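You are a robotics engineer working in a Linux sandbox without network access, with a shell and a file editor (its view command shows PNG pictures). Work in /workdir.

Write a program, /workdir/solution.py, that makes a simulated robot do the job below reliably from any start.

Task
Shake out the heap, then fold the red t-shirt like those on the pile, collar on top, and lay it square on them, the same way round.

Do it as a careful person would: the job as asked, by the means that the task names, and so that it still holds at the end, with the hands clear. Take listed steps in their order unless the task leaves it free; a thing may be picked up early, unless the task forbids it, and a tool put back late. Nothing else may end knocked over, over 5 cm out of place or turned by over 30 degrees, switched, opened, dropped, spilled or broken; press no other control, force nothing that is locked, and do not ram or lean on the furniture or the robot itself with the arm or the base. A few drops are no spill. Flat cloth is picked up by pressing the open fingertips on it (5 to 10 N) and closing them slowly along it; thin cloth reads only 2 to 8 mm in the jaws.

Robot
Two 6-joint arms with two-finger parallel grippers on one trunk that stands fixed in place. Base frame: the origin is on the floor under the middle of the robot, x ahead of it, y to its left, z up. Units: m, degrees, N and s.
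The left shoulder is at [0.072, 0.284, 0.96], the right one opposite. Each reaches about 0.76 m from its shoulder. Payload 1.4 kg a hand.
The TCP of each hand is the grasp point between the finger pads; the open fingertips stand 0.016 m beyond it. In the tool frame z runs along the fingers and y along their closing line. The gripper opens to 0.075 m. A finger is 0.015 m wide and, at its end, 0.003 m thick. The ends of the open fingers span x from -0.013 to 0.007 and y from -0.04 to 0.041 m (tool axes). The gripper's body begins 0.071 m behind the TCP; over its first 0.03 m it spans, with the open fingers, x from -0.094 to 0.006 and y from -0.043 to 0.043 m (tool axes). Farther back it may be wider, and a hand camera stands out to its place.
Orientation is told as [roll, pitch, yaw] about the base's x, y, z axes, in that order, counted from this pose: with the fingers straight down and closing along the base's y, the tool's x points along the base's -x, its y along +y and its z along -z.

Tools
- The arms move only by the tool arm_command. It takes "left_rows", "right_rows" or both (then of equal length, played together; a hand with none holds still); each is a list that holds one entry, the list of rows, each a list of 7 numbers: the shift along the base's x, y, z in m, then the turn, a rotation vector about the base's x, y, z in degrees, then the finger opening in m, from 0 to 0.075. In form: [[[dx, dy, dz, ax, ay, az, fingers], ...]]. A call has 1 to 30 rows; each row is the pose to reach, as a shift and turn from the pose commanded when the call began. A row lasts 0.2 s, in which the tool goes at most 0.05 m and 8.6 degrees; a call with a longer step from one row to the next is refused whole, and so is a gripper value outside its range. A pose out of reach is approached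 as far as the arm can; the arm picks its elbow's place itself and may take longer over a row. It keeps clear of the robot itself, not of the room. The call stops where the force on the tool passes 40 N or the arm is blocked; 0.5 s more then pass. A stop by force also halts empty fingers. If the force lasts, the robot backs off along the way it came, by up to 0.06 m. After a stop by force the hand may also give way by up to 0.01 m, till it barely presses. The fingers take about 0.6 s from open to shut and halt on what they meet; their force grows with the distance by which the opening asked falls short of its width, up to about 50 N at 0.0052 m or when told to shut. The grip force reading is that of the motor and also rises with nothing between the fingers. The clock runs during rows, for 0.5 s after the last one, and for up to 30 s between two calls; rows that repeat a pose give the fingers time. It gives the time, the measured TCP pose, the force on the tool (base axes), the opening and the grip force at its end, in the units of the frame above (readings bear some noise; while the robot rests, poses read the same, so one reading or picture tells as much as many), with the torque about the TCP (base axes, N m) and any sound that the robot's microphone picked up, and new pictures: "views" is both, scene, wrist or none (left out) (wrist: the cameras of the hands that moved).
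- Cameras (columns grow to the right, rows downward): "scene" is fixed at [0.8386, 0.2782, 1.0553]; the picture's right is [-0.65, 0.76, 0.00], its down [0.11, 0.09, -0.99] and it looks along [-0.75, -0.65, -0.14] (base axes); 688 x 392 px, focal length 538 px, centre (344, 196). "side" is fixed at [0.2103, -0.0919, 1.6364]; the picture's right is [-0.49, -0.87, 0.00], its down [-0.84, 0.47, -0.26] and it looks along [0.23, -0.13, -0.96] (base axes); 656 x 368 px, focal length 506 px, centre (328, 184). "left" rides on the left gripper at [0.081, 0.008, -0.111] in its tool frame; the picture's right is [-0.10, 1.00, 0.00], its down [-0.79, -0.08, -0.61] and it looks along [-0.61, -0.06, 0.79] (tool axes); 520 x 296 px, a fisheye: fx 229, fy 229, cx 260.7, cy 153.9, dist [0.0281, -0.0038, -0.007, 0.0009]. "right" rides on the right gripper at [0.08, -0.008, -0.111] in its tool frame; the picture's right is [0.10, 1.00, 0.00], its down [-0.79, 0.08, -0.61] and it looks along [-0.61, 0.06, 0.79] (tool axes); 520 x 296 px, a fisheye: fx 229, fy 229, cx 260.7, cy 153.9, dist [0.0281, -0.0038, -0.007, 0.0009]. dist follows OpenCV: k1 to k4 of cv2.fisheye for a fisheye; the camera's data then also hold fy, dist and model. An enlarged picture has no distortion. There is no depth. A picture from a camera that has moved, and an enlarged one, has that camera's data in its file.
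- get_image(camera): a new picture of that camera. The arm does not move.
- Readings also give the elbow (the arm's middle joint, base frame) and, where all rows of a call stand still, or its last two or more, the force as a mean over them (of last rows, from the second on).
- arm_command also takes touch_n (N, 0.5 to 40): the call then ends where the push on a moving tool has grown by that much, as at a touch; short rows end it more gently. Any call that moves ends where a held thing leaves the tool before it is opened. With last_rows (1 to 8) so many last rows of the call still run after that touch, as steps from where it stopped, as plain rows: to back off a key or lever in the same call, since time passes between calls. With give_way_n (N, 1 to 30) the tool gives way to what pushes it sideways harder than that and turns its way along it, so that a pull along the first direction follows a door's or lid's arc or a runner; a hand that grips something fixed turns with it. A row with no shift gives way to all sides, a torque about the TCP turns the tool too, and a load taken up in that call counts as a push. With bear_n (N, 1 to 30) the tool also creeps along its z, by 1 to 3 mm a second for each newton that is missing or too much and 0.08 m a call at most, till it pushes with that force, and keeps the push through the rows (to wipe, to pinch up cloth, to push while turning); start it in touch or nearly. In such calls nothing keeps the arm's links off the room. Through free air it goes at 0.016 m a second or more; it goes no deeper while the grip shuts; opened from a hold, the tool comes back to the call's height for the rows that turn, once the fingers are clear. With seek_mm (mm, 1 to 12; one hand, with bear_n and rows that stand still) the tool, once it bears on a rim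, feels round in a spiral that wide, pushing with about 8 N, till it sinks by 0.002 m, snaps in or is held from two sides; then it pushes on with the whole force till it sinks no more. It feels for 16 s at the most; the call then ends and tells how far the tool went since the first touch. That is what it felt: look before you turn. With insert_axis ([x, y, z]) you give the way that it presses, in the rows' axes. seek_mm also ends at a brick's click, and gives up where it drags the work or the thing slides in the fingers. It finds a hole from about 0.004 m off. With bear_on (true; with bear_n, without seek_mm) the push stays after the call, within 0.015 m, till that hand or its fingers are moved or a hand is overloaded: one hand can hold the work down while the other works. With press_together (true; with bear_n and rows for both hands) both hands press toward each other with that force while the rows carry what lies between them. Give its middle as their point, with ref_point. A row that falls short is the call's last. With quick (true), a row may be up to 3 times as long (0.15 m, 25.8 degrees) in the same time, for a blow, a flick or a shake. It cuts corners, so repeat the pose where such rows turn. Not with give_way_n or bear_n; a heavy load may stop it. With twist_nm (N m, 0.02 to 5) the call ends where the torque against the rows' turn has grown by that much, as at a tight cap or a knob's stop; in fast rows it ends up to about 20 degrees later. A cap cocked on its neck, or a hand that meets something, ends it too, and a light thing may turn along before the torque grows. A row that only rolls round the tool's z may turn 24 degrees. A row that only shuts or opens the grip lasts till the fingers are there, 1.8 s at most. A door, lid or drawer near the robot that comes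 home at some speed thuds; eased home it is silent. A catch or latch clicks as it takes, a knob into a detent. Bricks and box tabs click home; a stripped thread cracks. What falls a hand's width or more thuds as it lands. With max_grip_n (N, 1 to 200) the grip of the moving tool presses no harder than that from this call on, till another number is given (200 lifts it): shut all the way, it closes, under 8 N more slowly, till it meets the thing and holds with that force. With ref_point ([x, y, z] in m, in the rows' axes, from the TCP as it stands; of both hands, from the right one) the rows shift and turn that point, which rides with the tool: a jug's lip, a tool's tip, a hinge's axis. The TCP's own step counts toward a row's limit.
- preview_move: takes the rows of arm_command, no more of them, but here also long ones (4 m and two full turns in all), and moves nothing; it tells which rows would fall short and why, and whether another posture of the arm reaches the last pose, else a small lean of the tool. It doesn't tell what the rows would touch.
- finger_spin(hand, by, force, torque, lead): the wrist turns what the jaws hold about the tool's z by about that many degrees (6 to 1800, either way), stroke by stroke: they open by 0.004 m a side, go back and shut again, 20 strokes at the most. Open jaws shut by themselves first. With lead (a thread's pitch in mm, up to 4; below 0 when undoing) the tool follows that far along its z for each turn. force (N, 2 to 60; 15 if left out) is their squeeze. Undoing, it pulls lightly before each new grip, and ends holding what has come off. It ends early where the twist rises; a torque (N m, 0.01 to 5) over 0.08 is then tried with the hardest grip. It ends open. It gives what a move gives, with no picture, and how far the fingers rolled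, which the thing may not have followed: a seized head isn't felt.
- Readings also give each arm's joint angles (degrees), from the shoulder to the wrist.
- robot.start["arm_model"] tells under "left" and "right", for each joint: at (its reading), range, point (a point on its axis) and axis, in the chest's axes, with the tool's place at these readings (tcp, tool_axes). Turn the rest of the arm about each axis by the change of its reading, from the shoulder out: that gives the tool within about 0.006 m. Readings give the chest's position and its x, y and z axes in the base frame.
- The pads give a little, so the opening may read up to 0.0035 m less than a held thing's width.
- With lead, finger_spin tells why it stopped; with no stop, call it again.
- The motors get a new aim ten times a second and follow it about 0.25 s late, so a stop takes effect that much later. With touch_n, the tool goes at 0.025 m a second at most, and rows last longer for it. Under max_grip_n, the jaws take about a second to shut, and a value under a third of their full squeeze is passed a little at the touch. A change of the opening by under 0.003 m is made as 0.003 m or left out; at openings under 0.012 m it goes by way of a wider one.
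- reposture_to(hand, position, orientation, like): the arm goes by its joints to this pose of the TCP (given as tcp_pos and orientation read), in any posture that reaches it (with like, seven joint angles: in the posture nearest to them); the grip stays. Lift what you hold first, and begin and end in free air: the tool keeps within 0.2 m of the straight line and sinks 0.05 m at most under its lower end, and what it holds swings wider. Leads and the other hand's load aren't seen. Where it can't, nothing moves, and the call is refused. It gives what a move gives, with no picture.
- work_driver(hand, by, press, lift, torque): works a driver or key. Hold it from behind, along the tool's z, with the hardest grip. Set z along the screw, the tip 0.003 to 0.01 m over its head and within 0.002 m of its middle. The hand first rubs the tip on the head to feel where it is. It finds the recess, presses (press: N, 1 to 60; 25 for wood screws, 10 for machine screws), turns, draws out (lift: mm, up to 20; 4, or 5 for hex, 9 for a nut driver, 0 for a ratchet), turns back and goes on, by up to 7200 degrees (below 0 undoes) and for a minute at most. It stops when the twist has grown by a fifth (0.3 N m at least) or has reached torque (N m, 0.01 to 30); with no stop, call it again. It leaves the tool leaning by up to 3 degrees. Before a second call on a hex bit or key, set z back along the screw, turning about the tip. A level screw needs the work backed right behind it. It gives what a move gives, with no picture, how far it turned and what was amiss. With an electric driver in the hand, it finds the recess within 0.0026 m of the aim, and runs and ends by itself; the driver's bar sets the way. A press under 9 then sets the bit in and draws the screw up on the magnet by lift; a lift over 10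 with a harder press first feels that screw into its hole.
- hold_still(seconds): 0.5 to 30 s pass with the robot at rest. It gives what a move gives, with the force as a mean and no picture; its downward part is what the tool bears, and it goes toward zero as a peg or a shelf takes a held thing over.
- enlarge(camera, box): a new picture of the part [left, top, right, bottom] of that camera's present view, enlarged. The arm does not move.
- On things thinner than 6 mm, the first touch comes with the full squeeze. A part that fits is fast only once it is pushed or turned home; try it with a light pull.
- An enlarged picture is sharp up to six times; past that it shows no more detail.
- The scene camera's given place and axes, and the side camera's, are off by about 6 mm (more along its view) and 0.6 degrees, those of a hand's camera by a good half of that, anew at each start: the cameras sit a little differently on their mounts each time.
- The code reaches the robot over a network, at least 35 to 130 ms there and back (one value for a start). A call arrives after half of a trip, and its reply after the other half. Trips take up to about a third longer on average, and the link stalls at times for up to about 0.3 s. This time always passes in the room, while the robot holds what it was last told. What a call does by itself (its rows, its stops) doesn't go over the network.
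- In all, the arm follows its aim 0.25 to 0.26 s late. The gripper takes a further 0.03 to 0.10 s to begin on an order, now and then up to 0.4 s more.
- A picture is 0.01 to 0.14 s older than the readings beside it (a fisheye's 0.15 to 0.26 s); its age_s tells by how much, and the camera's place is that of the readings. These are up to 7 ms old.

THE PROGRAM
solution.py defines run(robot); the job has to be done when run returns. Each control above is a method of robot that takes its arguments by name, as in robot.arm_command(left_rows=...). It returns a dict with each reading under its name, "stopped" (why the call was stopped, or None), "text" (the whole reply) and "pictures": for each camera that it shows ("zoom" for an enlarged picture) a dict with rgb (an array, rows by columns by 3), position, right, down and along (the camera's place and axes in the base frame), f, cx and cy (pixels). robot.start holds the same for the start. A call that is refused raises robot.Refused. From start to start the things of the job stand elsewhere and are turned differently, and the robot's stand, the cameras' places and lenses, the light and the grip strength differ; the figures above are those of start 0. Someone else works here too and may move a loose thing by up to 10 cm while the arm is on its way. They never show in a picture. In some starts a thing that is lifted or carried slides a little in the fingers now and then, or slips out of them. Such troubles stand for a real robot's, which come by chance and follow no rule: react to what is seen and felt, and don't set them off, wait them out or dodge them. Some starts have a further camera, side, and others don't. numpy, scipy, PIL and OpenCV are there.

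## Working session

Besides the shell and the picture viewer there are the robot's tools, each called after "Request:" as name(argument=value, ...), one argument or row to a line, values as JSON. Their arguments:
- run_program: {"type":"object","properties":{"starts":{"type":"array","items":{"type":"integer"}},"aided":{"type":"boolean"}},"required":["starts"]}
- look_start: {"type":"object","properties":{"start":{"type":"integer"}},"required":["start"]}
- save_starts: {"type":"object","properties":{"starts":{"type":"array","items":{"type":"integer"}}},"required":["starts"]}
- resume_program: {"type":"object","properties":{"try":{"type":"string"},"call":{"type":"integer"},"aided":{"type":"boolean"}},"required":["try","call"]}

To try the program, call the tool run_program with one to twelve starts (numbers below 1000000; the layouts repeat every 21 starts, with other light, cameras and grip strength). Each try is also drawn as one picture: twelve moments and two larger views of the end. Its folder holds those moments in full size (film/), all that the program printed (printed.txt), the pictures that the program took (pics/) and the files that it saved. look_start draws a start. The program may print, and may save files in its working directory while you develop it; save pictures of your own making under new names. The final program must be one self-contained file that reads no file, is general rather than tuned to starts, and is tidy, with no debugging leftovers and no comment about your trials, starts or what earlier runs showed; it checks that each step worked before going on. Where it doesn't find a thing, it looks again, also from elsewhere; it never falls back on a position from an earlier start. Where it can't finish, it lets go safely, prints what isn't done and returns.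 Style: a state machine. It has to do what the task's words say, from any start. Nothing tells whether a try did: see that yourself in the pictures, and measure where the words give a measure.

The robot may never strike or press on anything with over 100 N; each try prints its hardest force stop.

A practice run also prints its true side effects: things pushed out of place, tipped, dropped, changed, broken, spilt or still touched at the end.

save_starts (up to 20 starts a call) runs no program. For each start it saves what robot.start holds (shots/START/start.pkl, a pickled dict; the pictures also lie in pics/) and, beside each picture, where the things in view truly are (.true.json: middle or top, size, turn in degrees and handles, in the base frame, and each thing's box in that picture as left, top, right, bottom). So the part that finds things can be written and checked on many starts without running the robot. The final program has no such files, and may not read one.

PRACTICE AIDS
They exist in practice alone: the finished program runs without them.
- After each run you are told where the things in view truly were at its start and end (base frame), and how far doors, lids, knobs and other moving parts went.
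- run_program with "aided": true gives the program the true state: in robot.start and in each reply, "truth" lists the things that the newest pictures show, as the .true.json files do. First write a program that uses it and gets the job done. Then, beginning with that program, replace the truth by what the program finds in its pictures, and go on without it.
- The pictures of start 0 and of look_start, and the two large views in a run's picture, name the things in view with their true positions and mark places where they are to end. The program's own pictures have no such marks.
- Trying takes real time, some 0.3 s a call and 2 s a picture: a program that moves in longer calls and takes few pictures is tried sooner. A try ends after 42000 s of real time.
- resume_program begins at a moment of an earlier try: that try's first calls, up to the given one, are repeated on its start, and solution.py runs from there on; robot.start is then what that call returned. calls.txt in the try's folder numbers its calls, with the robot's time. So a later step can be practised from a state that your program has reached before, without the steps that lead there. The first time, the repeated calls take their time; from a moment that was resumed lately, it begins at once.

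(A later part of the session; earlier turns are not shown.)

```bash
cd /workdir; cat src/p6_moves.py
```

```text
# ---------------------------------------------------------- handling cloth

ASIDE = {h: forward(h, [-10, 0, 55, 82, 90, 0]) for h in HANDS}
PINCH_Z = TABLE_Z + 0.002


def other(hand):
    return HANDS[1 - HANDS.index(hand)]


def viewpoint(point):
    """The right hand's pose for looking down on this point, past the fingers."""
    outward = np.asarray(point) - BASE['right'][:2]
    past = np.interp(np.linalg.norm(outward), [0.235, 0.32, 0.55], [0, 20, 20])
    return forward('right', [min(heading(outward) + past, 62), 7, 37, 75, 105, -108])


def fingertips_at(hand, point, yaw=0., free=20., lean=0., room=4.):
    """A pose with the fingertips at the point, closing across `yaw` give or take `free`, and fairly upright."""
    options = [(abs(t - lean) + 30 * (d / max(free, 1)) ** 2, yaw + d, t)
               for d in np.arange(-free, free + 1, 5.) for t in range(-30, 47, 2)]
    for _, y, t in sorted(options):
        R = tool(y, t)
        p = np.asarray(point, float) - FINGERTIP * R[:, 2]
        if trunk_gap(p, R) > 0 and slack(hand, p, R) > room and slack(hand, p + 0.05 * UP, R) > 1:
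            return p, R
    raise Trouble(f'the {hand} hand cannot reach {np.round(point, 2)}')


def nearest_to(hand, point, yaw, free, lean=0.):
    """The same, but a point that is too far away is drawn in towards the shoulder."""
    inward = unit(at_height(BASE[hand] - point, 0))
    for distance in np.arange(0.004, 0.15, 0.008):
        try:
            fingertips_at(hand, point + (distance - 0.008) * inward, yaw, free, lean, room=2)
            return fingertips_at(hand, point + max(distance - 0.004, 0) * inward, yaw, free, lean, room=5)
        except Trouble:
            continue
    raise Trouble(f'the {hand} hand cannot reach {np.round(point, 2)}')


def crosswise(hand, point, axis, tilt, inward):
    """A pose with the fingertips at the point that closes along `axis`.

    The fingers point forward by about `tilt` and, to keep the wrists apart, towards the other hand by about `inward`.
    """
    options = [(abs(t - tilt) + 0.7 * abs(lean - inward), t, lean) for t in range(-30, 91, 3) for lean in range(0, 61, 5)]
    for _, t, lean in sorted(options):
        R = rz(axis) @ ry(-t) @ tool(-90 * SIDE[hand], lean)
        p = np.asarray(point, float) - FINGERTIP * R[:, 2]
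        if slack(hand, p, R) > 4:
            return p, R
    raise Trouble(f'the {hand} hand cannot reach {np.round(point, 2)}')


def raised(poses, height):
    return {h: (p + height * UP, R) for h, (p, R) in poses.items()}


def shifted(poses, offsets):
    return {h: (p + at_height(offsets[h], 0), R) for h, (p, R) in poses.items()}


def press_and_close(path, poses, opening, lift):
    """Press the open fingertips on the cloth, close them along it and raise it a little.

    The arm is soft, the more so the farther it reaches: how far it stays above its command tells how hard it presses.
    """
    arms, hands = path.arms, list(poses)

    def by_reach(hand, values):
        return np.interp(np.linalg.norm((poses[hand][0] - BASE[hand])[:2]), [0.3, 0.5, 0.62], values)

    path.fingers(opening, hands).to(raised(poses, 0.05), by_joints=True).to(raised(poses, 0.012), step=0.02)
    path.to({h: (p - by_reach(h, [0.006, 0.011, 0.016]) * UP, R) for h, (p, R) in poses.items()}, rows=3).by(-0.0005 * UP, hands)
    try:
        path.run()
        missing = {h: by_reach(h, [0.008, 0.017, 0.026]) + arms.deeper[h] - arms.lag(h)[2] for h in hands}
        path.each_by({h: -np.clip(missing[h], -0.006, 0.014) * UP for h in hands})
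        path.by(0.002 * UP, hands, opening=0.014, rows=3).by(0.001 * UP, hands, opening=0.).by(0.003 * UP, hands, rows=3)
        path.to(raised(poses, lift), step=0.02).run()
    except Trouble as trouble:
        for h in hands:
            arms.deeper[h] -= 0.003 * (h in str(trouble) and 'force' in str(trouble))
        raise


def pinch(path, cloth, poses, opening=0.035, lift=0.015, thickness=0.):
    """Hover, look and pinch; a hand that catches too little tries again wider and, if it caught nothing, farther in.

    Returns how far off its pose each hand saw the cloth.
    """
    arms, tips = path.arms, {h: p + FINGERTIP * R[:, 2] for h, (p, R) in poses.items()}
    reply = path.fingers(opening, list(poses)).to(raised(poses, 0.05), by_joints=True).wait(2).run(views='wrist')
    offsets = {h: np.maximum(cloth.offset(reply, h, tips[h]), [-trunk_gap(*poses[h]), -np.inf]) for h in poses}
    shifts = dict(offsets)
    for wider, least in ((0., thickness), (0.01, thickness), (0.02, 0.)):
        press_and_close(path, shifted(poses, shifts), min(opening + wider, 0.075), lift)
        poses = {h: pose for h, pose in poses.items() if not arms.holds(h, least)}
        if not poses:
            return offsets
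        for h in poses:
            shifts[h] = shifts[h] + 0.006 * (not arms.holds(h)) * cloth.inward(tips[h])
            arms.deeper[h] = min(arms.deeper[h] + 0.0015, 0.004)
        let_go(path, list(poses), opening)
    raise Trouble(f"the {' and the '.join(poses)} hand caught no cloth")


def let_go(path, hands=HANDS, opening=0.03):
    return path.by(0.001 * UP, hands, opening=opening).by(0.002 * UP, hands, rows=2)


def draw_back(path, hands=HANDS):
    return path.each_by({h: 0.02 * UP - 0.05 * path.at[h][1][:, 2] for h in hands}, step=0.03)


class Spread:
    """The shirt, held by two pinches. Each hand keeps its turn against the line between them, so that nothing twists."""

    def __init__(self, arms):
        left, right = (arms.aim[h][0] for h in HANDS)
        self.arms, self.half_span, self.taken_at = arms, max(np.linalg.norm(left - right) / 2, 0.125), (left + right) / 2
        self.rolls = {h: wrap(heading(arms.aim[h][1][:, 1]) - heading(left - right)) for h in HANDS}

    def at(self, x, z, lean, y=0.):
        return {h: leaning(h, [x, y + SIDE[h] * self.half_span, z], 0, lean, np.clip(self.rolls[h], -100, 100)) for h in HANDS}

    def lift(self):
        self.arms.path().to(self.at(0.43, 1.04, 45, self.taken_at[1] / 2)).to(self.at(0.45, 1.27, 75)).run()

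    def stretch(self, most):
        """Part the hands until the cloth holds them back."""
        while self.half_span < most:
            self.half_span = min(self.half_span + 0.02, most)
            self.arms.path().to(self.at(0.45, 1.27, 75)).run()
            held_back = (self.arms.lag('right') - self.arms.lag('left'))[1] / 2
            if held_back > 0.009:
                self.half_span -= held_back
                break

    def shake(self):
        path = self.arms.path()
        for x, z in 3 * [(0.53, 1.21), (0.42, 1.3)]:
            path.to(self.at(x, z, 75), step=0.1495, turn=25).wait(1)
        path.to(self.at(0.45, 1.27, 75)).run(quick=True)

    def put_down(self, path):
        draw_back(let_go(path)).run()

    def lay_away(self, hem_x):
        """Let the lower edge down on the table and lay the rest out beyond it."""
        y, far_x = max(self.half_span - 0.235, 0), max(hem_x + 0.3, 0.66)
        near_x = max(far_x - 0.39, 0.3)
        path = self.arms.path().to(self.at(near_x, 1.17, 60, y)).wait(2).to(self.at(near_x, 1.09, 50, y))
        self.put_down(path.to(self.at(far_x, TABLE_Z + 0.04, 40, y), step=0.04))

    def fling(self, hem_x):
        """Swing the hanging shirt out over the table, draw it down flat towards the robot and let go."""
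        path = self.arms.path()
        path.to(self.at(0.33, 1.22, 70)).run()
        for x, z, lean in ((0.42, 1.22, 70), (0.55, 1.21, 78), (0.66, 1.17, 82), (0.67, 1.15, 82), (0.67, 1.04, 74),
                           (0.63, 0.91, 54), (0.57, 0.83, 36)):
            path.to(self.at(x, z, lean), step=0.149, turn=25)
        path.run(quick=True)
        self.draw_to(hem_x)

    def draw_to(self, hem_x):
        self.put_down(self.arms.path().to(self.at(hem_x + 0.015, TABLE_Z + 0.028, 4), step=0.035))


class Side:
    """A side of the spread shirt: the hand next to it takes the sleeve, and the other hand helps at the corner of the hem."""

    def __init__(self, arms, cloth, shirt, hand):
        helper, sign = other(hand), SIDE[hand]
        self.path, self.cloth, self.shirt, self.hand, self.helper, self.sign = arms.path(), cloth, shirt, hand, helper, sign
        self.holds = {hand: cloth.sleeve_hold(shirt, sign), helper: cloth.hem_corner(shirt, sign) + [0.022, -0.012]}
        excess = cloth.extent(shirt, -sign, ARMPIT, LENGTH) - FOLD_LINE - 0.002
        evening_out = np.clip(excess, -0.01, 0.01) if excess < 0.04 else 0.
        taken_up = np.interp(self.holds[hand][1], [0.175, 0.195], [0.037, 0.031])
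        self.pivots = {hand: FOLD_LINE - evening_out + taken_up / 2, helper: FOLD_LINE + 0.013}
        self.offsets = {h: np.zeros(2) for h in HANDS}
        corner = at_height(shirt.world(self.holds[helper] * [1, sign]), PINCH_Z)
        self.upright = fingertips_at(helper, corner, shirt.angle, 20, room=8)[1]
        self.waiting = {hand: leaning(hand, [0.5, sign * 0.36, 0.92], 0, 15)}

    def pose(self, hand, point, angle):
        """The fingertips at the point, once the side has turned by this angle; the helper leans over with the cloth."""
        if hand == self.hand:
            return nearest_to(hand, point, self.shirt.angle - self.sign * min(angle / 6, 15), 15)
        axis = self.sign * at_height(towards(self.shirt.angle), 0)
        R = from_rotvec(np.interp(angle, [0, 60, 180], [0, 42, 50]) * axis) @ self.upright
        return point - FINGERTIP * R[:, 2], R

    def at(self, hands, angle, above=0., beyond=0.):
        """Poses on the arc over the fold line."""
        def pose(hand):
            (u, v), c, s = self.holds[hand], np.cos(np.radians(angle)), np.sin(np.radians(angle))
            radius = max(v - self.pivots[hand], (v - 0.05) / 2)
            point = self.shirt.world([u, self.sign * (v - radius * (1 - c) - beyond)]) + self.offsets[hand]
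            return self.pose(hand, at_height(point, PINCH_Z + above + 0.7 * radius * s), angle)

        return {h: pose(h) for h in hands}

    def take(self):
        """The helper goes first: leaning over, it makes room for the other hand."""
        self.path.fingers(0.035).to({**self.waiting, **self.at([self.helper], 0, 0.12)}, by_joints=True)
        self.offsets.update(pinch(self.path, self.cloth, self.at([self.helper], 0), lift=0.012))
        self.path.to(self.at([self.helper], 60, 0.01))
        self.offsets.update(pinch(self.path, self.cloth, self.at([self.hand], 0), lift=0.012))
        return self.path.to(self.at(HANDS, 55, 0.01), step=0.035).to(self.at(HANDS, 90, 0.01), step=0.035)

    def fold(self):
        path = self.take().to(self.at(HANDS, 130, 0.01), step=0.035).to(self.at(HANDS, 165, 0.01), step=0.035)
        let_go(path.to(self.at(HANDS, 180, 0.014, -0.003)), opening=0.025).to(self.at(HANDS, 180, 0.024, 0.013))
        path.to({**self.at([self.hand], 180, 0.084, 0.013), **self.at([self.helper], 180, 0.06, 0.08)}, step=0.03)
        path.to({**self.waiting, **self.at([self.helper], 180, 0.12, 0.15)}, by_joints=True).run()

    def turn_over(self, hem_x):
        """Lift the shirt by this side, carry it outward and lay it down on its other face, like a page."""
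        def at(corner, sleeve):
            corner = np.array([hem_x + 0.03, self.sign * corner[0], TABLE_Z + corner[1]])
            sleeve = np.array([min(0.595, corner[0] + apart - 0.04), self.sign * sleeve[0], TABLE_Z + sleeve[1]])
            return {self.helper: self.pose(self.helper, corner, 180), self.hand: leaning(self.hand, sleeve, self.sign * -15, 20)}

        apart = self.holds[self.hand][0] - self.holds[self.helper][0]
        path = self.take().to(at((0.11, 0.2), (0.17, 0.27))).to(at((0.19, 0.33), (0.29, 0.42))).wait(2)
        for corner, sleeve in (((0.12, 0.3), (0.23, 0.36)), ((0., 0.19), (0.1, 0.22)), ((-0.14, 0.025), (-0.04, 0.043))):
            path.to(at(corner, sleeve), step=0.04)
        draw_back(let_go(path)).to(at((-0.22, 0.14), (0.1, 0.2))).run()


def tuck_in(arms, cloth, strip, hand, bulge):
    """Lay what still sticks out beside a folded side inward."""
    def at(v, above=0.):
        return {hand: nearest_to(hand, at_height(strip.world([bulge[0], SIDE[hand] * v]), PINCH_Z + above), strip.angle, 15)}

    path = arms.path(hand)
    offsets = pinch(path, cloth, at(bulge[1] - 0.014), lift=0.012)
    path.to(shifted(at(FOLD_LINE - 0.005, 0.035), offsets)).to(shifted(at(0.058, 0.025), offsets))
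    draw_back(let_go(path, [hand]), [hand]).run()


def across(frame, u, z, half, tilt=0., inward=(35, 35)):
    """Poses for both hands on the two sides of a strip, closing along it."""
    return {h: crosswise(h, at_height(frame.world([u, SIDE[h] * half]), z), frame.angle, tilt, lean) for h, lean in zip(HANDS, inward)}


def fold_hem_to_collar(arms, cloth, strip, table_edge):
    """Draw the strip nearer by its hem, then turn the hem over to just below the collar."""
    start = max(0.013, table_edge + 0.025 - strip.origin[0])
    end, (middle, half) = 0.375 - start, cloth.span(strip, start - 0.005, start + 0.03)
    strip = strip.moved([0, middle], heading(np.array([LENGTH, -middle])))
    path = arms.path().fingers(0.045).to(across(strip, start, PINCH_Z + 0.08, half + 0.04), by_joints=True)
    offsets = pinch(path, cloth, across(strip, start, PINCH_Z, half), 0.045, thickness=0.0015)
    strip = strip.moved([min(0.225 - strip.origin[0], 0), 0])

    def at(share, z, tilt=0., beyond=0., wider=0.005):
        """The side that was folded last lies on top and reaches farther, so its hand stops shorter."""
        poses = across(strip, start + share * (end - start) + beyond, z, half + wider, tilt)
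        return shifted(poses, {h: offsets[h] + 0.005 * share * np.array([SIDE[h], 1]) for h in HANDS})

    path.to(at(0, 0.765, wider=0.), step=0.03)
    for share, z, tilt in ((0.08, 0.83, 0), (0.25, 0.89, -10), (0.5, 0.915, -20), (0.78, 0.87, -30), (0.93, 0.81, -30), (1, 0.772, -30)):
        path.to(at(share, z, tilt), step=0.04)
    let_go(path).to(at(1, 0.77, -30, beyond=0.045), step=0.02).by(0.07 * UP)
    path.each_by({h: np.array([-0.09, SIDE[h] * 0.08, 0.04]) for h in HANDS}).run()


def swing_round(arms, cloth, parcel, near_x):
    """Pinch the right end of the fold and lead it round, so that the folded shirt trails half round with its fold taut."""
    def at(point, turn, z):
        azimuth = heading(point - BASE['right'][:2])
        for lean in range(0, 50, 2):
            R = tool(azimuth, lean, parcel.angle - 60 + turn - azimuth)
            p = at_height(point, z) - FINGERTIP * R[:, 2]
            if slack('right', p, R) > 4:
                break
        return {'right': (p, R)}

    hold, radius = parcel.world([0.017, 0.02] - parcel.half), 0.17
    path = arms.path('right')
    pinch(path, cloth, at(hold, 0, PINCH_Z + 0.006), opening=0.05, lift=0.012)
    pivot = np.array([near_x, -0.13]) - radius * towards(220)
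    for turn in np.linspace(0, 177, 13):
        path.to(at(pivot + radius * towards(220 + turn), 0.96 * turn - parcel.angle, TABLE_Z + 0.02), step=0.025)
    draw_back(let_go(path.wait(1), ['right']), ['right']).run()


class OpenEnd:
    """The folded shirt, to be taken by the end where its hem lies on its shoulders: hanging from there, it keeps shut."""

    OPENING, OUTSIDE, TILT = 0.06, 0.008, 9
    INWARD = (40, 20)  # the right hand stands upright enough to clear the pile

    def __init__(self, arms, cloth, parcel):
        self.path, self.cloth, self.end = arms.path(), cloth, cloth.open_end(parcel)
        self.length, middle = 2 * parcel.half[0], self.end.local(parcel.origin)
        self.hanging, self.aside = middle[0] + self.length / 2 - self.OPENING + self.OUTSIDE, -middle[1]
        self.offsets = {h: np.zeros(2) for h in HANDS}

    def at(self, frame, u, z, tilt, wider=0.006):
        return shifted(across(frame, u, z, LEAST_HALF_SPAN + wider, tilt, self.INWARD), self.offsets)

    def take(self, checked):
        """The fingers close from just outside the shoulders to beyond the hem.

        The outer ones come down before the inner ones press the cloth flat, so that they take all layers.
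        """
        path, end, u = self.path, self.end, self.OPENING / 2 - self.OUTSIDE
        path.fingers(self.OPENING).to(self.at(end, u, PINCH_Z + 0.08, self.TILT, 0.03), by_joints=True)
        self.offsets = pinch(path, self.cloth, self.at(end, u, PINCH_Z + 0.004, self.TILT, 0), self.OPENING, lift=0.02, thickness=0.003)
        reply = path.to(self.at(end, u + 0.045, TABLE_Z + 0.08, 10, 0.003), step=0.03).wait(2).run(views='wrist')
        missed = [h for h in HANDS if self.cloth.shoulder_left_behind(reply, h, end)]
        if missed and checked:
            let_go(path.to(self.at(end, u, TABLE_Z + 0.025, 0), step=0.03)).to(self.at(end, u - 0.035, TABLE_Z + 0.02, 5), step=0.02)
            path.by(0.08 * UP).run()
            raise Trouble(f"the {' and the '.join(missed)} hand missed the shoulder")

    def lay_on(self, pile):
        """Let the fold down just before the pile and draw the shirt over it, so that it lies taut with its collar up."""
        path, hanging, drawn = self.path, self.hanging, 0.02
        for u, height in ((0.11, 0.2), (0.1, 0.29)):
            path.to(self.at(self.end, u, TABLE_Z + height, 10), step=0.04)
        fold = pile.moved([-self.length / 2 - drawn, self.aside])
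        path.to(self.at(fold, 0, PILE_TOP + hanging + 0.065, 10), step=0.04).wait(1).run()
        path.to(self.at(fold, 0, PILE_TOP + hanging, 10), step=0.02).wait(2)
        for angle in (20, 40, 60, 78, 90):
            c, s = abs(np.cos(np.radians(angle))), np.sin(np.radians(angle))
            path.to(self.at(fold, (hanging + drawn) * s ** 1.35, PILE_TOP + 0.024 + (hanging - 0.024) * c ** 1.35, -5), step=0.03)
        path.wait(2).run()
        let_go(path, opening=0.03).to(self.at(fold, hanging + drawn + 0.045, PILE_TOP + 0.02, -5), step=0.015)
        path.to(self.at(fold, hanging + drawn + 0.055, PILE_TOP + 0.11, 0)).each_by({'left': np.array([0, 0.12, 0.04])}).run()


def lay_on_pile(arms, cloth, parcel, pile, checked):
    held = OpenEnd(arms, cloth, parcel)
    held.take(checked)
    held.lay_on(pile)
```

```bash
cd /workdir; cat src/p7_slide.py src/p4_things.py
```

```text
# ------------------------------------------------ sliding the tray and pile
#
# The pile lies where only the right hand reaches, and only two hands can lay the shirt neatly. So the pile is
# towed in by a fingertip on its top and, once the shirt lies on it, pushed back by two fingertips at its side.
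# Either way it runs on an arc whose curvature grows with the distance between its middle and the line of force.
# Places are rows of (x, y, angle).

SHOULDER = BASE['right'][:2]
TOWED_RADIUS, PUSHED_RADIUS = 0.112, 0.095
TOW_AREA = np.array([0.072, 0.053])
PUSH_REACH = (([20, 40, 60, 80, 94, 98], [0.675, 0.65, 0.605, 0.545, 0.51, 0]),
              ([58, 62, 80, 100, 120, 140, 160], [0, 0.59, 0.54, 0.485, 0.44, 0.405, 0.38]))
TRAY_STOPOVER = Frame(0.56, 0.07, 80)


def wall_pose(wall, above=0.):
    return at_height(wall.origin, TABLE_Z + 0.042 + above), tool(wall.angle, 46)


def tray_grip(tray, goal):
    """A hand and a place on the tray's walls that it reaches both before and after the slide, or None."""
    length, width = tray.half
    holds = [((-length + 0.045, width - 0.002), 0), ((-length + 0.025, width - 0.002), 0), ((length - 0.045, width - 0.002), 180),
             ((-length + 0.002, width - 0.045), -90), ((length - 0.002, width - 0.045), -90)]
    for hand in ('right', 'left'):
        for hold in holds:
            poses = [wall_pose(place.moved(*hold), above) for place in (tray, goal) for above in (0, 0.08)]
            if all(slack(hand, p + 0.006 * unit(BASE[hand] - p), R) > 1 and trunk_gap(p, R) > 0 for p, R in poses):
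                return hand, hold


def slide_tray(arms, tray, goal):
    """Pinch the tray's wall and slide it to the goal or, if no grip allows that, to a stopover; returns where to."""
    goal = goal if tray_grip(tray, goal) else TRAY_STOPOVER
    if not tray_grip(tray, goal):
        raise Trouble('the tray is out of reach')
    hand, hold = tray_grip(tray, goal)
    start, end = tray.moved(*hold), goal.moved(*hold)

    def at(wall, above=0.):
        return {hand: wall_pose(wall, above)}

    path = arms.path(hand).fingers(0.06).to(at(start, 0.08), by_joints=True).to(at(start), step=0.02)
    path.fingers(0.).wait(1).run(max_grip_n=15)
    if not arms.holds(hand):
        raise Trouble("the fingers missed the tray's wall")
    if hand == 'right' and np.linalg.norm(end.origin - start.origin) > 0.2:
        azimuth = 0.7 * max(heading(wall.origin - SHOULDER) for wall in (start, end))
        reach = max(np.linalg.norm(wall.origin - SHOULDER) for wall in (start, end)) - 0.04
        path.to(at(Frame(*SHOULDER + reach * towards(azimuth), azimuth + 25), 0.002), step=0.03, turn=6)
    path.to(at(end, 0.002), step=0.03, turn=6).wait(1).run()
    let_go(path, [hand], 0.04).to(at(end, 0.08), step=0.03).run(max_grip_n=200)
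    return Box(*goal.place, tray.half)


def on_arc(start, end, share):
    """The place after this share of the arc from start to end."""
    turn = end[..., 2] - start[..., 2]
    scale = share * np.sinc(share * turn / 360) / np.sinc(turn / 360)
    chord = turned(end[..., :2] - start[..., :2], (share - 1) * turn / 2) * scale[..., None]
    return start + np.concatenate([chord, share * turn[..., None]], -1)


def course_of(start, end):
    """The way that the pile's middle goes along the arc, in the pile's own axes, and its turn in radians."""
    turn = end[..., 2] - start[..., 2]
    return turned(end[..., :2] - start[..., :2], -start[..., 2] - turn / 2) / np.sinc(turn / 360)[..., None], np.radians(turn)


def tow_holds(start, end, half):
    """Where on the pile to press for each arc, and a cost that is infinite where it can't be done."""
    course, turn = course_of(start, end)
    length = np.linalg.norm(course, axis=-1) + 1e-9
    course = course / length[..., None]
    ahead = np.linspace(-0.06, 0.08, 8)[:, None]
    holds = ahead[..., None] * course + (TOWED_RADIUS ** 2 * turn / length)[..., None] * course[..., ::-1] * [1, -1]
    costs = np.where((abs(holds) < TOW_AREA).all(-1), length * (2 + 40 * np.maximum(0.03 - ahead, 0)), np.inf)
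    for share in (0, 0.5, 1):
        place = on_arc(start, end, share)
        point = place[..., :2] + turned(holds, place[..., 2])
        reach = np.linalg.norm(point - SHOULDER, axis=-1)
        costs += np.where((point[..., 0] > 0.28) & (reach < 0.675), 4 * np.maximum(reach - 0.58, 0), np.inf)
    best = costs.argmin(0), np.arange(len(turn))
    return holds[best], costs[best]


def push_holds(start, end, half):
    """For each arc: where on the pile's side to push, heading which way and with which roll of the hand; and the cost."""
    course, turn = course_of(start, end)
    face = np.round(heading(course) / 90)
    ahead, aside = (turned(course, -90 * face) + 1e-9).T
    depth, width = np.where(face % 2, half[1], half[0]), np.where(face % 2, half[0], half[1])
    line = -(PUSHED_RADIUS ** 2 * turn + depth * aside) / ahead
    offset = np.clip(line, 0.058 - width, width - 0.058)
    hold = turned(np.column_stack([-depth, offset]), 90 * face)
    slant, beside = abs(aside / ahead) / 0.45, abs(line - offset) / 0.025
    costs = np.where((slant < 1) & (beside < 1), 2 * ahead + 0.5 * slant ** 4 + 0.5 * beside ** 4, np.inf) + [[0], [0.3]]
    for share in (0, 0.5, 1):
        place = on_arc(start, end, share)
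        point, direction = place[:, :2] + turned(hold, place[:, 2]), place[:, 2] + 90 * face
        across_arm = abs(wrap(direction - heading(point - SHOULDER)))
        spare = np.array([np.interp(across_arm, *reach) for reach in PUSH_REACH]) - np.linalg.norm(point - SHOULDER, axis=-1)
        behind = point - (0.165 if share else 0.2) * towards(direction)
        clear = (behind[:, 0] > TRUNK_FRONT + 0.02) | (behind[:, 1] < -TRUNK_HALF_WIDTH - 0.12)
        costs += np.where((spare > 0) & clear, 5 * np.maximum(0.03 - spare, 0), np.inf)
    return np.column_stack([hold, 90 * face, 180 * costs.argmin(0)]), costs.min(0)


def plan_slide(pile, goal, tolerance, holds_for, allowed):
    """The first arc, as (hold, end), of the cheapest way to the goal; None if it is best to stay.

    Random arcs are added backwards from the goal; of the places they start at, the best in each neighbourhood is kept.
    """
    def arcs(starts, ends):
        holds, costs = holds_for(starts, ends, pile.half)
        free = allowed(on_arc(starts, ends, 0.33)) & allowed(on_arc(starts, ends, 0.67)) & allowed(ends)
        length, turn = np.linalg.norm((ends - starts)[:, :2], axis=1), abs(ends - starts)[:, 2]
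        inexact = (0.08 * length * (1 + turn / 30) / (tolerance[0] + 0.12 * np.linalg.norm((ends - goal)[:, :2], axis=1))) ** 2
        return holds, np.where(free & (length < 0.3) & (turn < 100), 1 + costs + inexact, np.inf)

    def off_goal(places):
        off = places - goal
        return ((off[..., :2] / tolerance[:2]) ** 2).sum(-1) + (wrap(off[..., 2]) / tolerance[2]) ** 2

    random = np.random.default_rng(0)
    close = goal + random.normal(size=(3000, 3)) * tolerance * 2 * random.uniform(0, 1.4, (3000, 1)) ** 2
    places, to_go = close, off_goal(close)
    for _ in range(5):
        parents = random.integers(len(places), size=20000)
        length = random.uniform(0.02, 0.3, len(parents))
        turn = random.uniform(-1, 1, len(parents)) * np.minimum(750 * length, 100)
        starts = places[parents] + np.column_stack([length[:, None] * towards(random.uniform(0, 360, len(parents))), turn])
        places, to_go = np.vstack([places, starts]), np.r_[to_go, to_go[parents] + arcs(starts, places[parents])[1]]
        order = np.argsort(to_go)[:np.isfinite(to_go).sum()]
        cells = np.round(places[order] / [0.02, 0.02, 10]) @ [1e6, 1e3, 1]
        keep = order[np.unique(cells, return_index=True)[1]]
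        places, to_go = places[keep], to_go[keep]
    ends, to_go = np.vstack([close, places]), np.r_[off_goal(close), to_go]
    ends[:, 2] = pile.angle + wrap(ends[:, 2] - pile.angle)
    holds, costs = arcs(np.broadcast_to(pile.place, ends.shape), ends)
    best = (costs + to_go).argmin()
    return (holds[best], ends[best]) if costs[best] + to_go[best] < off_goal(pile.place) else None


def tow(arms, hold, start, end):
    """Press on the pile at `hold` and lead it along the arc, turning the fingers with it."""
    places = [on_arc(start, end, share) for share in np.linspace(0, 1, 7)]
    points = [Frame(*place).world(hold) for place in places]
    spin = np.array([place[2] - heading(point - SHOULDER) for place, point in zip(places, points)])

    def at(i, above=None):
        outward = points[i] - SHOULDER
        depth = np.interp(np.linalg.norm(outward), [0.25, 0.33, 0.48, 0.62], [0.012, 0.018, 0.027, 0.038])
        for lean in range(10, 60, 2):
            R = tool(heading(outward), lean, np.clip(spin[i] - spin[3], -60, 60))
            p = at_height(points[i], PILE_TOP) - FINGERTIP * R[:, 2]
            if slack('right', p - depth * UP, R) > 4:
                break
        return {'right': (p + (-depth if above is None else above) * UP, R)}

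    path = arms.path('right').fingers(0.)
    path.to(at(0, 0.08), by_joints=True).to(at(0, 0.012), step=0.025).to(at(0), step=0.015).wait(1)
    for i in range(1, len(points)):
        path.to(at(i), step=0.03)
    path.wait(1).to(at(-1, 0.02), step=0.02).to(at(-1, 0.08)).run()


def push(arms, hold, start, end):
    """Push the pile's lowest shirt along the arc, with both open fingertips just over the table, which they feel for first."""
    leans = sorted(range(14, 31 if hold[3] else 47, 2), key=lambda lean: abs(lean - (24 if hold[3] else 38)))

    def contact(share):
        return Frame(*on_arc(start, end, share)).moved(hold[:2], hold[2])

    def sag(share):
        """How far the hand hangs below its command; far out, it stays above."""
        return np.interp(np.linalg.norm(contact(share).origin - SHOULDER), [0.4, 0.54], [0.003, -0.007])

    def at(share, back=0., above=0.):
        tips = at_height(contact(share).world([-back - (0.006 if hold[3] else 0.01), 0]), TABLE_Z + sag(share) + above)
        poses = [(tips - FINGERTIP * R[:, 2], R) for R in (tool(contact(share).angle, lean, hold[3]) for lean in leans)]
        return {'right': next((pose for pose in poses if slack('right', *pose) > 3), poses[0])}

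    path = arms.path('right').fingers(0.075)
    path.to(at(0, 0.045, 0.12), by_joints=True).to(at(0, 0.045, 0.022), step=0.035).to(at(0, 0.045, -0.006), step=0.007).run()
    above = np.clip(arms.lag('right')[2] + sag(0) - 0.001, 0.006, 0.014)
    path.to(at(0, 0.045, above)).to(at(0, 0.004, above), step=0.02).run()
    for share in np.linspace(0, 1, 7)[1:]:
        path.to(at(share, 0.004, above), step=0.025, turn=6)
    path.to(at(1, 0.035, 0.02), step=0.025).to(at(1, 0.045, 0.12)).run()


# ---------------------------------------------------------- tray and pile

RED = (-15, 30), 0.33
CARDBOARD = (34, 63), 0.17
TRAY_HEIGHT = 0.055
PILE_HEIGHT, SHIRT_HEIGHT = 0.042, 0.02
PILE_TOP = TABLE_Z + PILE_HEIGHT


class Box(Frame):
    """A rectangle on the table; `half` holds half its length (along u) and half its width."""

    def __init__(self, x, y, angle, half):
        super().__init__(x, y, angle)
        self.half = np.array(half, float)

    def corners(self):
        return self.world(self.half * [(-1, -1), (1, -1), (1, 1), (-1, 1)])

    def turned_to(self, angle):
        """The same rectangle, described by the one of its four headings nearest to angle."""
        quarters = int(np.round(wrap(angle - self.angle) / 90))
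        return Box(*self.origin, wrap(self.angle + 90 * quarters), self.half[::-1] if quarters % 2 else self.half)

    def lengthwise(self, angle):
        """The same rectangle, headed along its longer side and within a right angle of angle."""
        longer = self.angle + (90 if self.half[1] > self.half[0] else 0)
        return self.turned_to(angle + wrap(longer - angle, 180))

    def gap(self, places, half):
        """The clearance to rectangles of this half size at these places (rows of x, y, angle)."""
        offset, angle = self.local(places[..., :2]), places[..., 2] - self.angle
        c, s = abs(np.cos(np.radians(angle)))[..., None], abs(np.sin(np.radians(angle)))[..., None]
        along_own = abs(offset) - self.half - c * half - s * half[::-1]
        along_theirs = abs(turned(offset, -angle)) - half - c * self.half - s * self.half[::-1]
        return np.maximum(along_own, along_theirs).max(-1)


def outside(polygon, points):
    """Signed distance of points from a convex, anticlockwise polygon."""
    normals = unit(np.roll(polygon, -1, 0) - polygon)[:, ::-1] * [1, -1]
    return ((points[:, None] - polygon) * normals).sum(-1).max(1)


def fit_box(top, mask, depth, tolerance):
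    """The upright box, with its top in the map's plane, that has the mask's outline; None if there is none."""
    outline, area = top.outline(cv2.morphologyEx(mask, cv2.MORPH_CLOSE, np.ones((5, 5), np.uint8)))
    if area < 0.02:
        return None
    (x, y), size, angle = cv2.minAreaRect(outline.astype(np.float32))
    seen = top.in_sight(outline)
    if seen.mean() < 0.85:
        return None
    eye = top.view.position
    shrink = (eye[2] - top.z) / (eye[2] - top.z + depth)

    def errors(p):
        rim = Box(*p[:3], p[3:]).corners()
        hull = np.vstack([rim, eye[:2] + (rim - eye[:2]) * shrink])
        return outside(hull[cv2.convexHull(hull.astype(np.float32), returnPoints=False)[:, 0]], outline[seen][::2])

    fit = least_squares(errors, [x, y, angle, size[0] / 2, size[1] / 2], loss='cauchy', f_scale=0.003,
                        x_scale=[1, 1, 400, 1, 1])
    return Box(*fit.x[:3], fit.x[3:]) if np.percentile(abs(fit.fun), 70) < tolerance and min(fit.x[3:]) > 0.06 else None


def find_tray(eyes, view):
    top = eyes.top(view, TABLE_Z + TRAY_HEIGHT)
    return fit_box(top, top.coloured(*CARDBOARD), TRAY_HEIGHT, 0.005)


def pile_mask(top):
    """Cloth that is neither red nor the colour of cardboard."""
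    return top.coloured((65, 181), 0.25) | top.coloured((-181, -60), 0.2)


def find_pile(eyes, view):
    top = eyes.top(view, PILE_TOP - 0.005)
    return fit_box(top, pile_mask(top), PILE_HEIGHT - 0.01, 0.008)


def find_stack(eyes, view):
    """The pile with the red shirt on it."""
    top = eyes.top(view, PILE_TOP + SHIRT_HEIGHT)
    return fit_box(top, pile_mask(top) | top.coloured(*RED), PILE_HEIGHT + SHIRT_HEIGHT - 0.005, 0.025)


def find_parcel(top):
    """The folded red shirt, in a map at the height of its top."""
    return fit_box(top, top.coloured(*RED), SHIRT_HEIGHT / 2, 0.012)


def neckline(eyes, view, neck, z, doubt=0.014):
    """How clearly the round seam of a collar's front stands out from the cloth's grain, and how far to the left it lies.

    The frame `neck` lies in the middle of the shirt's upper edge, give or take `doubt`, and heads away from its body.
    """
    zoom = eyes.enlarged(view, at_height(neck.world([(u, side * (0.066 + doubt)) for u in (doubt, -0.11) for side in (1, -1)]), z))
    x, y = neck.origin
    top = eyes.top(zoom, z, (x - 0.15, x + 0.15, y - 0.15, y + 0.15), 0.0005)
    shade = np.log(top.rgb.mean(2)).astype(np.float32)
    seams = cv2.GaussianBlur(shade, (0, 0), 7) - cv2.GaussianBlur(shade, (0, 0), 2)
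    u, v, radius = (a[..., None] for a in np.mgrid[-0.085:doubt - 0.059:0.001, -doubt:doubt + 0.001:0.002, 0.045:0.066:0.005])
    around = np.radians(np.linspace(-55, 55, 60))

    def darkness(bend):
        rise = 1 - np.cos(around)
        arcs = np.stack([u + radius * (rise if bend > 0 else rise.max() - rise), v + radius * np.sin(around)], -1)
        return np.percentile(top.value(seams, neck.world(arcs)), 35, axis=-1)

    like_a_collar, the_other_way = darkness(1), darkness(-1)
    return (like_a_collar.max() - the_other_way.mean()) / the_other_way.std(), v.flat[like_a_collar.argmax()]
```

```bash
cd /workdir; cat src/p5_shirt.py src/p2_arms.py
```

```text
# ------------------------------------------------------ the shirt's shape
#
# The shirt's frame lies in the middle of its hem and heads for its collar.

HALF_WIDTH, LENGTH, ARMPIT, SLEEVE_SPAN = 0.16, 0.425, 0.26, 0.45
CLOTH_Z = TABLE_Z + 0.006
FOLD_LINE, PARCEL_SIZE = 0.085, (0.215, 0.18)
FARTHEST_HOLD, FARTHEST_PINCH = 0.71, 0.66
LEAST_HALF_SPAN = 0.064  # of two hands side by side


class Cloth:
    """The outline of the red cloth, whose edges lie at height z."""

    def __init__(self, eyes, view, z=CLOTH_Z):
        self.eyes, self.view = eyes, view
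        self.top = top = eyes.top(view, z)
        self.outline, self.area = top.outline(top.coloured(*RED))
        mask = np.zeros(top.clear.shape, np.uint8)
        if self.area:
            cv2.fillPoly(mask, [np.round((self.outline - top.origin) / top.cell)[:, ::-1].astype(np.int32)], 1)
        self.points = top.points[mask > 0]
        self.middle = self.points.mean(0) if self.area else None
        inner, outer = (cv2.distanceTransform(m, cv2.DIST_L2, 5) for m in (mask, 1 - mask))
        self._depth = (inner - outer) * top.cell

    def depth(self, points):
        """How far inside the outline the points lie; negative outside."""
        return self.top.value(self._depth + 1, points) - 1

    def offset(self, reply, hand, point):
        """How far the cloth round this point lies from where it was seen from afar.

        A camera that looks at it at a slant tells only how far it lies to the side.
        """
        (x, y), view = point[:2], self.eyes.view(reply, hand)
        close = self.eyes.top(view, self.top.z, (x - 0.05, x + 0.05, y - 0.05, y + 0.05))
        red, distance = close.coloured(*RED) > 0, np.linalg.norm(close.points - (x, y), axis=-1)
        known = close.clear & (distance < 0.05) & (red | (close.rgb.max(2) > 0.35))
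        if known.sum() < 300:
            return np.zeros(2)
        shifts = np.mgrid[-0.046:0.047:0.002, -0.046:0.047:0.002].reshape(2, -1).T
        depth = self.depth(close.points[known] - shifts[:, None])
        wrong = np.clip(np.where(red[known], -depth, depth) / 0.004 + 0.5, 0, 1)
        misfit = np.average(wrong, 1, np.exp(-(distance[known] / 0.04) ** 2))
        best = (misfit + 50 * (shifts ** 2).sum(1)).argmin()
        sight = unit(view.position - point)
        ahead, doubt = unit(sight[:2]), np.interp(sight[2], [0.65, 0.8], [1, 0.1])
        shift = shifts[best] - doubt * (shifts[best] @ ahead) * ahead
        if misfit[best] > 0.2 or np.linalg.norm(shift) > 0.04:
            raise Trouble('the shirt is not where it was seen')
        return np.clip(shift, -0.01, 0.01)

    def tip(self, direction, near=None, within=0.06):
        """The outline's outermost point in this direction, if so wished of those near a point."""
        ahead = self.outline @ towards(direction)
        if near is not None:
            ahead = ahead - 2 * np.maximum(np.linalg.norm(self.outline - near, axis=1) - within, 0)
        return self.outline[ahead.argmax()]

    def inward(self, point):
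        """The direction that leads into the cloth from a point near its edge."""
        distances = np.linalg.norm(self.points - point[:2], axis=1)
        return unit(self.points[distances < distances.min() + 0.035].mean(0) - point[:2])

    def tips(self):
        return np.unique([self.tip(direction) for direction in range(0, 360, 10)], axis=0)

    def far_ends(self):
        """Pairs of tips, each with the left one first; those that lie farthest apart come first."""
        tips = sorted(self.tips(), key=lambda tip: tip[1])
        return sorted(((a, b) for i, a in enumerate(tips) for b in tips[:i]), key=lambda ends: -np.linalg.norm(ends[0] - ends[1]))

    def hem(self):
        """The two tips most like the ends of a hem on the near side, and how like (0 to 1)."""
        best = None, 0.
        for a, b in self.far_ends():
            up = unit(turned(b - a, 90))
            if 1.45 * HALF_WIDTH < np.linalg.norm(b - a) < 2.15 * HALF_WIDTH and abs(heading(up)) < 30 and up @ (self.middle - a) > 0:
                edges = np.vstack([np.linspace(a, b, 20), np.linspace(a, a + 0.12 * up, 10), np.linspace(b, b + 0.12 * up, 10)])
                likeness = np.exp(-(self.depth(edges) / 0.018) ** 2).mean()
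                best = max(best, ((a, b), likeness), key=lambda pair: pair[1])
        return best

    def sleeve_tips(self):
        """The outermost points, left and right, of the far half, as far as the hands reach it."""
        def tip(hand):
            too_far = np.linalg.norm(self.outline - BASE[hand][:2], axis=1) - FARTHEST_PINCH
            too_near = min(self.middle[0], 0.6) - self.outline[:, 0]
            return self.outline[(self.outline @ towards(60 * SIDE[hand]) - 9 * np.maximum(too_far, too_near).clip(0)).argmax()]

        return [tip(hand) for hand in HANDS]

    def sleeve_tips_askew(self, guess):
        """After it hung by one sleeve only: the other sleeve, which lies nearest, and one of the ends it hung by, the likelier first."""
        nearest = self.tip(180)
        ends = sorted(self.sleeve_tips(), key=lambda end: abs(np.linalg.norm(end - nearest) - SLEEVE_SPAN))
        return sorted([nearest, ends[guess % 2]], key=lambda tip: -tip[1])

    def body(self, guess, half):
        """The frame and half width that fit the hem and the sides below the sleeves."""
        points = self.outline[guess.local(self.outline)[:, 0] < ARMPIT - 0.04]
        if len(points) < 50:
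            raise Trouble('the shirt is not where it was laid')

        def errors(x):
            u, v = Frame(*x[:3]).local(points).T
            return np.maximum(-u, abs(v) - x[3])

        x = least_squares(errors, [*guess.place, half], loss='cauchy', f_scale=0.004, x_scale=[1, 1, 300, 1]).x
        return Frame(*x[:3]), x[3]

    def follow(self, frame, side):
        """The shirt's frame again, by the hem, the collar and the side that is still spread out."""
        u, v = frame.local(self.outline).T
        hem, edge = (u < 0.03) & (abs(v) < 0.06), (u > 0.06) & (u < ARMPIT - 0.04) & (side * v > FOLD_LINE + 0.03)
        if min(hem.sum(), edge.sum()) >= 10:
            frame = frame.moved([np.median(u[hem]), np.polyfit(u[edge], v[edge], 1)[1] - side * HALF_WIDTH])
        return self.headed_for_neck(frame)

    def headed_for_neck(self, frame):
        return Frame(*frame.origin, heading(self.neck(frame).origin - frame.origin))

    def neck(self, frame):
        """The middle of the collar's edge, between its two tips, as a frame that heads like the shirt's."""
        ends = [self.tip(frame.angle + 15 * s, frame.world([LENGTH + 0.01, 0.052 * s]), 0.03) for s in (1, -1)]
        return Frame(*np.mean(ends, 0), frame.angle).moved([-0.012, 0])

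    def extent(self, frame, side, low, high):
        """How far the cloth reaches to this side (1 left, -1 right) between two levels above the hem."""
        u, v = frame.local(self.outline).T
        return np.max(side * v[(u > low) & (u < high)], initial=-1.)

    def sleeve_hold(self, frame, side):
        """Where to take a sleeve, in the shirt's frame and mirrored to its left."""
        u, v = frame.local(self.points).T
        sleeve = (u > ARMPIT - 0.04) & (u < max(FARTHEST_HOLD - frame.origin[0], ARMPIT + 0.03))
        outer = sleeve & (side * v > (side * v[sleeve]).max() - 0.03)
        return np.array([u[outer].mean(), side * v[outer].mean()])

    def hem_corner(self, frame, side):
        """Where the hem and a side meet, in the shirt's frame and mirrored to its left."""
        u, v = frame.local(self.outline).T
        v = side * v
        close = (u < 0.1) & (v > HALF_WIDTH - 0.06)
        if close.sum() < 20:
            raise Trouble('a corner of the hem is not to be seen')
        return np.array([np.percentile(u[close], 10), np.percentile(v[close & (u < u[close].min() + 0.05)], 85)])

    def span(self, frame, low, high):
        """The middle of the cloth between two levels, and half the span to hold it by."""
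        left, right = (self.extent(frame, side, low, high) for side in (1, -1))
        return (left - right) / 2, np.clip((left + right) / 2 - 0.02, LEAST_HALF_SPAN, 0.08)

    def open_end(self, parcel):
        """The middle between the folded shirt's shoulders, as a frame that heads for its fold."""
        frame = parcel.moved([parcel.half[0], 0], 180)
        middle = self.span(frame, 0.015, 0.05)[0]
        collar = frame.local(self.neck(parcel.moved([parcel.half[0] - LENGTH, 0])).origin)[1]
        middle += np.clip(collar - middle, -0.008, 0.008)
        u, v = frame.local(self.outline).T
        edges = [np.min(u[abs(v - middle - side * LEAST_HALF_SPAN) < 0.006], initial=0.02) for side in (1, -1)]
        return frame.moved([np.mean(edges), middle])

    def shoulder_left_behind(self, reply, hand, end):
        """Whether this hand's camera still sees cloth on the table where the shoulder on its side lay."""
        x, y = end.origin
        close = self.eyes.top(self.eyes.view(reply, hand), CLOTH_Z, (x - 0.1, x + 0.1, y - 0.1, y + 0.1))
        points = end.world(np.mgrid[-0.02:0.03:0.002, 0.01:0.08:0.002].reshape(2, -1).T * [1, SIDE[hand]])
        return close.value(close.coloured(*RED), points, 0).mean() > 0.25

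    def flaw_of_side(self, frame, side):
        """What keeps this side from lying spread out, or None."""
        if self.extent(frame, side, ARMPIT - 0.03, LENGTH) < HALF_WIDTH - 0.012:
            return 'a sleeve is turned in'
        if self.depth(frame.world([LENGTH - 0.05, side * 0.11])) < 0:
            return 'a shoulder is turned in'
        edge = frame.world([(u, side * HALF_WIDTH) for u in np.arange(0.04, 0.21, 0.02)])
        if self.depth(edge).min() < -0.02 or self.depth(frame.world([0, side * HALF_WIDTH])) < -0.035:
            return 'a side is turned in'

    def flaw_of_fold(self, frame, side):
        """What is wrong with this side, which has been turned over, or None."""
        widths = [self.extent(frame, side, u, u + 0.06) for u in np.arange(0.02, 0.36, 0.06)]
        if max(widths) > FOLD_LINE + 0.034 or min(widths) < FOLD_LINE - 0.03:
            return 'a side is not folded straight'

    def bulge(self, frame, side):
        """Where the upper half of a folded side sticks out, in the shirt's frame and mirrored to its left; None if it doesn't."""
        u, v = frame.local(self.outline).T
        out = (u > LENGTH / 2) & (side * v > FOLD_LINE + 0.025)
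        if out.sum() > 5:
            return np.array([u[out].mean(), np.percentile(side * v[out], 80)])


def find_cloth(eyes, view):
    cloth = Cloth(eyes, view)
    return cloth if cloth.area > 0.008 else None


def leaning(hand, p, yaw=0., lean=0., roll=0.):
    """The pose at p, within reach, whose lean and roll are nearest to the wished ones."""
    p = np.array(p, float)
    rolls = np.linspace(roll, 0, 1 + int(abs(roll) / 8))
    for _, t, r in sorted((abs(t - lean) + abs(r - roll) / 2, t, r) for t in range(-30, 111, 2) for r in rolls):
        R = tool(yaw, t, r)
        if slack(hand, p, R) > 4 and (p[2] > TRUNK_TOP or trunk_gap(p, R) > 0):
            return p, R
    raise Trouble(f'the {hand} hand cannot reach {np.round(p, 2)}')


# ------------------------------------------------------------------ motion

class Arms:
    """Keeps the commanded poses and sends rows to the robot."""

    def __init__(self, robot, joint_errors):
        self.robot, self.reply, self.joint_errors = robot, robot.start, joint_errors
        self.aim = {h: read_pose(self.reply, h) for h in HANDS}
        self.opening = {h: self.width(h) if self.width(h) > 0.015 else 0. for h in HANDS}
        self.in_step, self.deeper, self.least_gap = True, {h: 0. for h in HANDS}, -0.005

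    def width(self, hand):
        return min(self.reply[hand + '_gripper_width'], 0.075)

    def holds(self, hand, thickness=0.):
        return self.opening[hand] == 0 and self.width(hand) > max(thickness, 0.0008)

    def lag(self, hand):
        """How far the hand has stayed off its commanded place."""
        return read_pose(self.reply, hand)[0] - self.aim[hand][0]

    def command_for(self, hand, p, R):
        """The pose to command for the hand to come to this one in spite of its joints' errors."""
        p, R = within_reach(hand, np.array(p, float), R, 0.15)
        joints = inverse(hand, p, R)
        if joints is not None:
            error = misplacement(hand, joints, self.joint_errors[hand])[1] * [1, 1, 0.5]
            p = p - np.minimum(error, [max(trunk_gap(p, R), 0), np.inf, np.inf])
        return p, R

    def path(self, *hands):
        return Path(self, hands or HANDS)

    def play(self, rows, views=None, **options):
        count = len(next(iter(rows.values())))
        for first in range(0, count, 30):
            part = {h: r[first:first + 30] for h, r in rows.items()}
            arguments = {h + '_rows': [[[*map(float, p - self.aim[h][0]), *map(float, to_rotvec(R @ self.aim[h][1].T)),
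                                         float(opening)] for p, R, opening in r]] for h, r in part.items()}
            if views and first + 30 >= count:
                arguments['views'] = views
            try:
                self.reply = self.robot.arm_command(**arguments, **options)
            except self.robot.Refused as refusal:
                raise Trouble(f'a move was refused: {refusal}')
            short = next((line for line in self.reply['text'].splitlines() if 'out of reach' in line), None)
            cut = self.reply['stopped'] or short
            for h, r in part.items():
                self.aim[h] = read_pose(self.reply, h) if cut else r[-1][:2]
                self.opening[h] = r[-1][2] if not cut else self.width(h) if self.width(h) > 0.015 else 0.
            if cut:
                self.in_step &= not short
                self.least_gap += 0.025 * ('other arm' in cut)
                raise Trouble(cut)
        return self.reply

    def get_in_step(self):
        """After a move fell short, the commanded poses are known only roughly: set them anew."""
        if not self.in_step:
            for hand, (p, R) in self.aim.items():
                angles = Rotation.from_matrix(R @ DOWN).as_euler('xyz', degrees=True)
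                try:
                    self.reply = self.robot.reposture_to(hand=hand, position=p.tolist(), orientation=angles.tolist(),
                                                         like=self.reply[hand + '_joint angles'])
                except self.robot.Refused:
                    self.aim[hand] = read_pose(self.reply, hand)
            self.in_step = True


class Path:
    """Rows for one or both hands, put together stretch by stretch."""

    def __init__(self, arms, hands):
        self.arms, self.rows = arms, {h: [] for h in hands}
        self.at, self.opening = dict(arms.aim), dict(arms.opening)

    @staticmethod
    def _between(hand, start, goal, count, by_joints):
        """Poses along the straight line or, if so wished or that leaves the reach, along the joints' way."""
        steps = np.arange(1, count + 1) / count
        turn = to_rotvec(goal[1] @ start[1].T)
        line = [within_reach(hand, start[0] + (goal[0] - start[0]) * s, from_rotvec(turn * s) @ start[1]) for s in steps]
        a, b = inverse(hand, *start), inverse(hand, *goal)
        if a is None or b is None or not by_joints and all(slack(hand, *pose) > 0.4 for pose in line):
            return line
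        return [forward(hand, a + (b - a) * s) for s in steps]

    def _move(self, goals, step=0.047, turn=8.3, rows=1, by_joints=False, opening=None):
        """Move the given hands together, in as few rows as the step and turn per row allow."""
        goals = {h: within_reach(h, *goal, 0.15) for h, goal in goals.items()}
        while True:
            poses = {h: self._between(h, self.at[h], g, rows, by_joints) for h, g in goals.items()}
            need = max([max(np.linalg.norm(b[0] - a[0]) / step, np.linalg.norm(to_rotvec(b[1] @ a[1].T)) / turn)
                        for h in poses for a, b in zip([self.at[h]] + poses[h], poses[h])], default=0)
            if need <= 1 or rows > 90:
                break
            rows = max(rows + 1, int(rows * need))
        for h in self.rows:
            begin = self.opening[h]
            if h in goals:
                self.at[h] = goals[h]
                self.opening[h] = begin if opening is None else opening
            widths = np.linspace(begin, self.opening[h], rows + 1)[1:]
            self.rows[h] += [(*pose, w) for pose, w in zip(poses.get(h, [self.at[h]] * rows), widths)]
        return self

    def to(self, goals, **how):
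        return self._move({h: self.arms.command_for(h, *goal) for h, goal in goals.items()}, **how)

    def each_by(self, shifts, **how):
        return self._move({h: (self.at[h][0] + shift, self.at[h][1]) for h, shift in shifts.items()}, **how)

    def by(self, shift, hands=None, **how):
        return self.each_by({h: shift for h in hands or self.rows}, **how)

    def wait(self, rows=1):
        return self._move({}, rows=rows)

    def fingers(self, opening, hands=None):
        """Set the opening for the rows that follow."""
        self.opening.update({h: opening for h in hands or self.rows})
        return self

    def run(self, **options):
        rows, self.rows = self.rows, {h: [] for h in self.rows}
        reply = self.arms.play(rows, **options)
        self.at, self.opening = dict(self.arms.aim), dict(self.arms.opening)
        return reply
```

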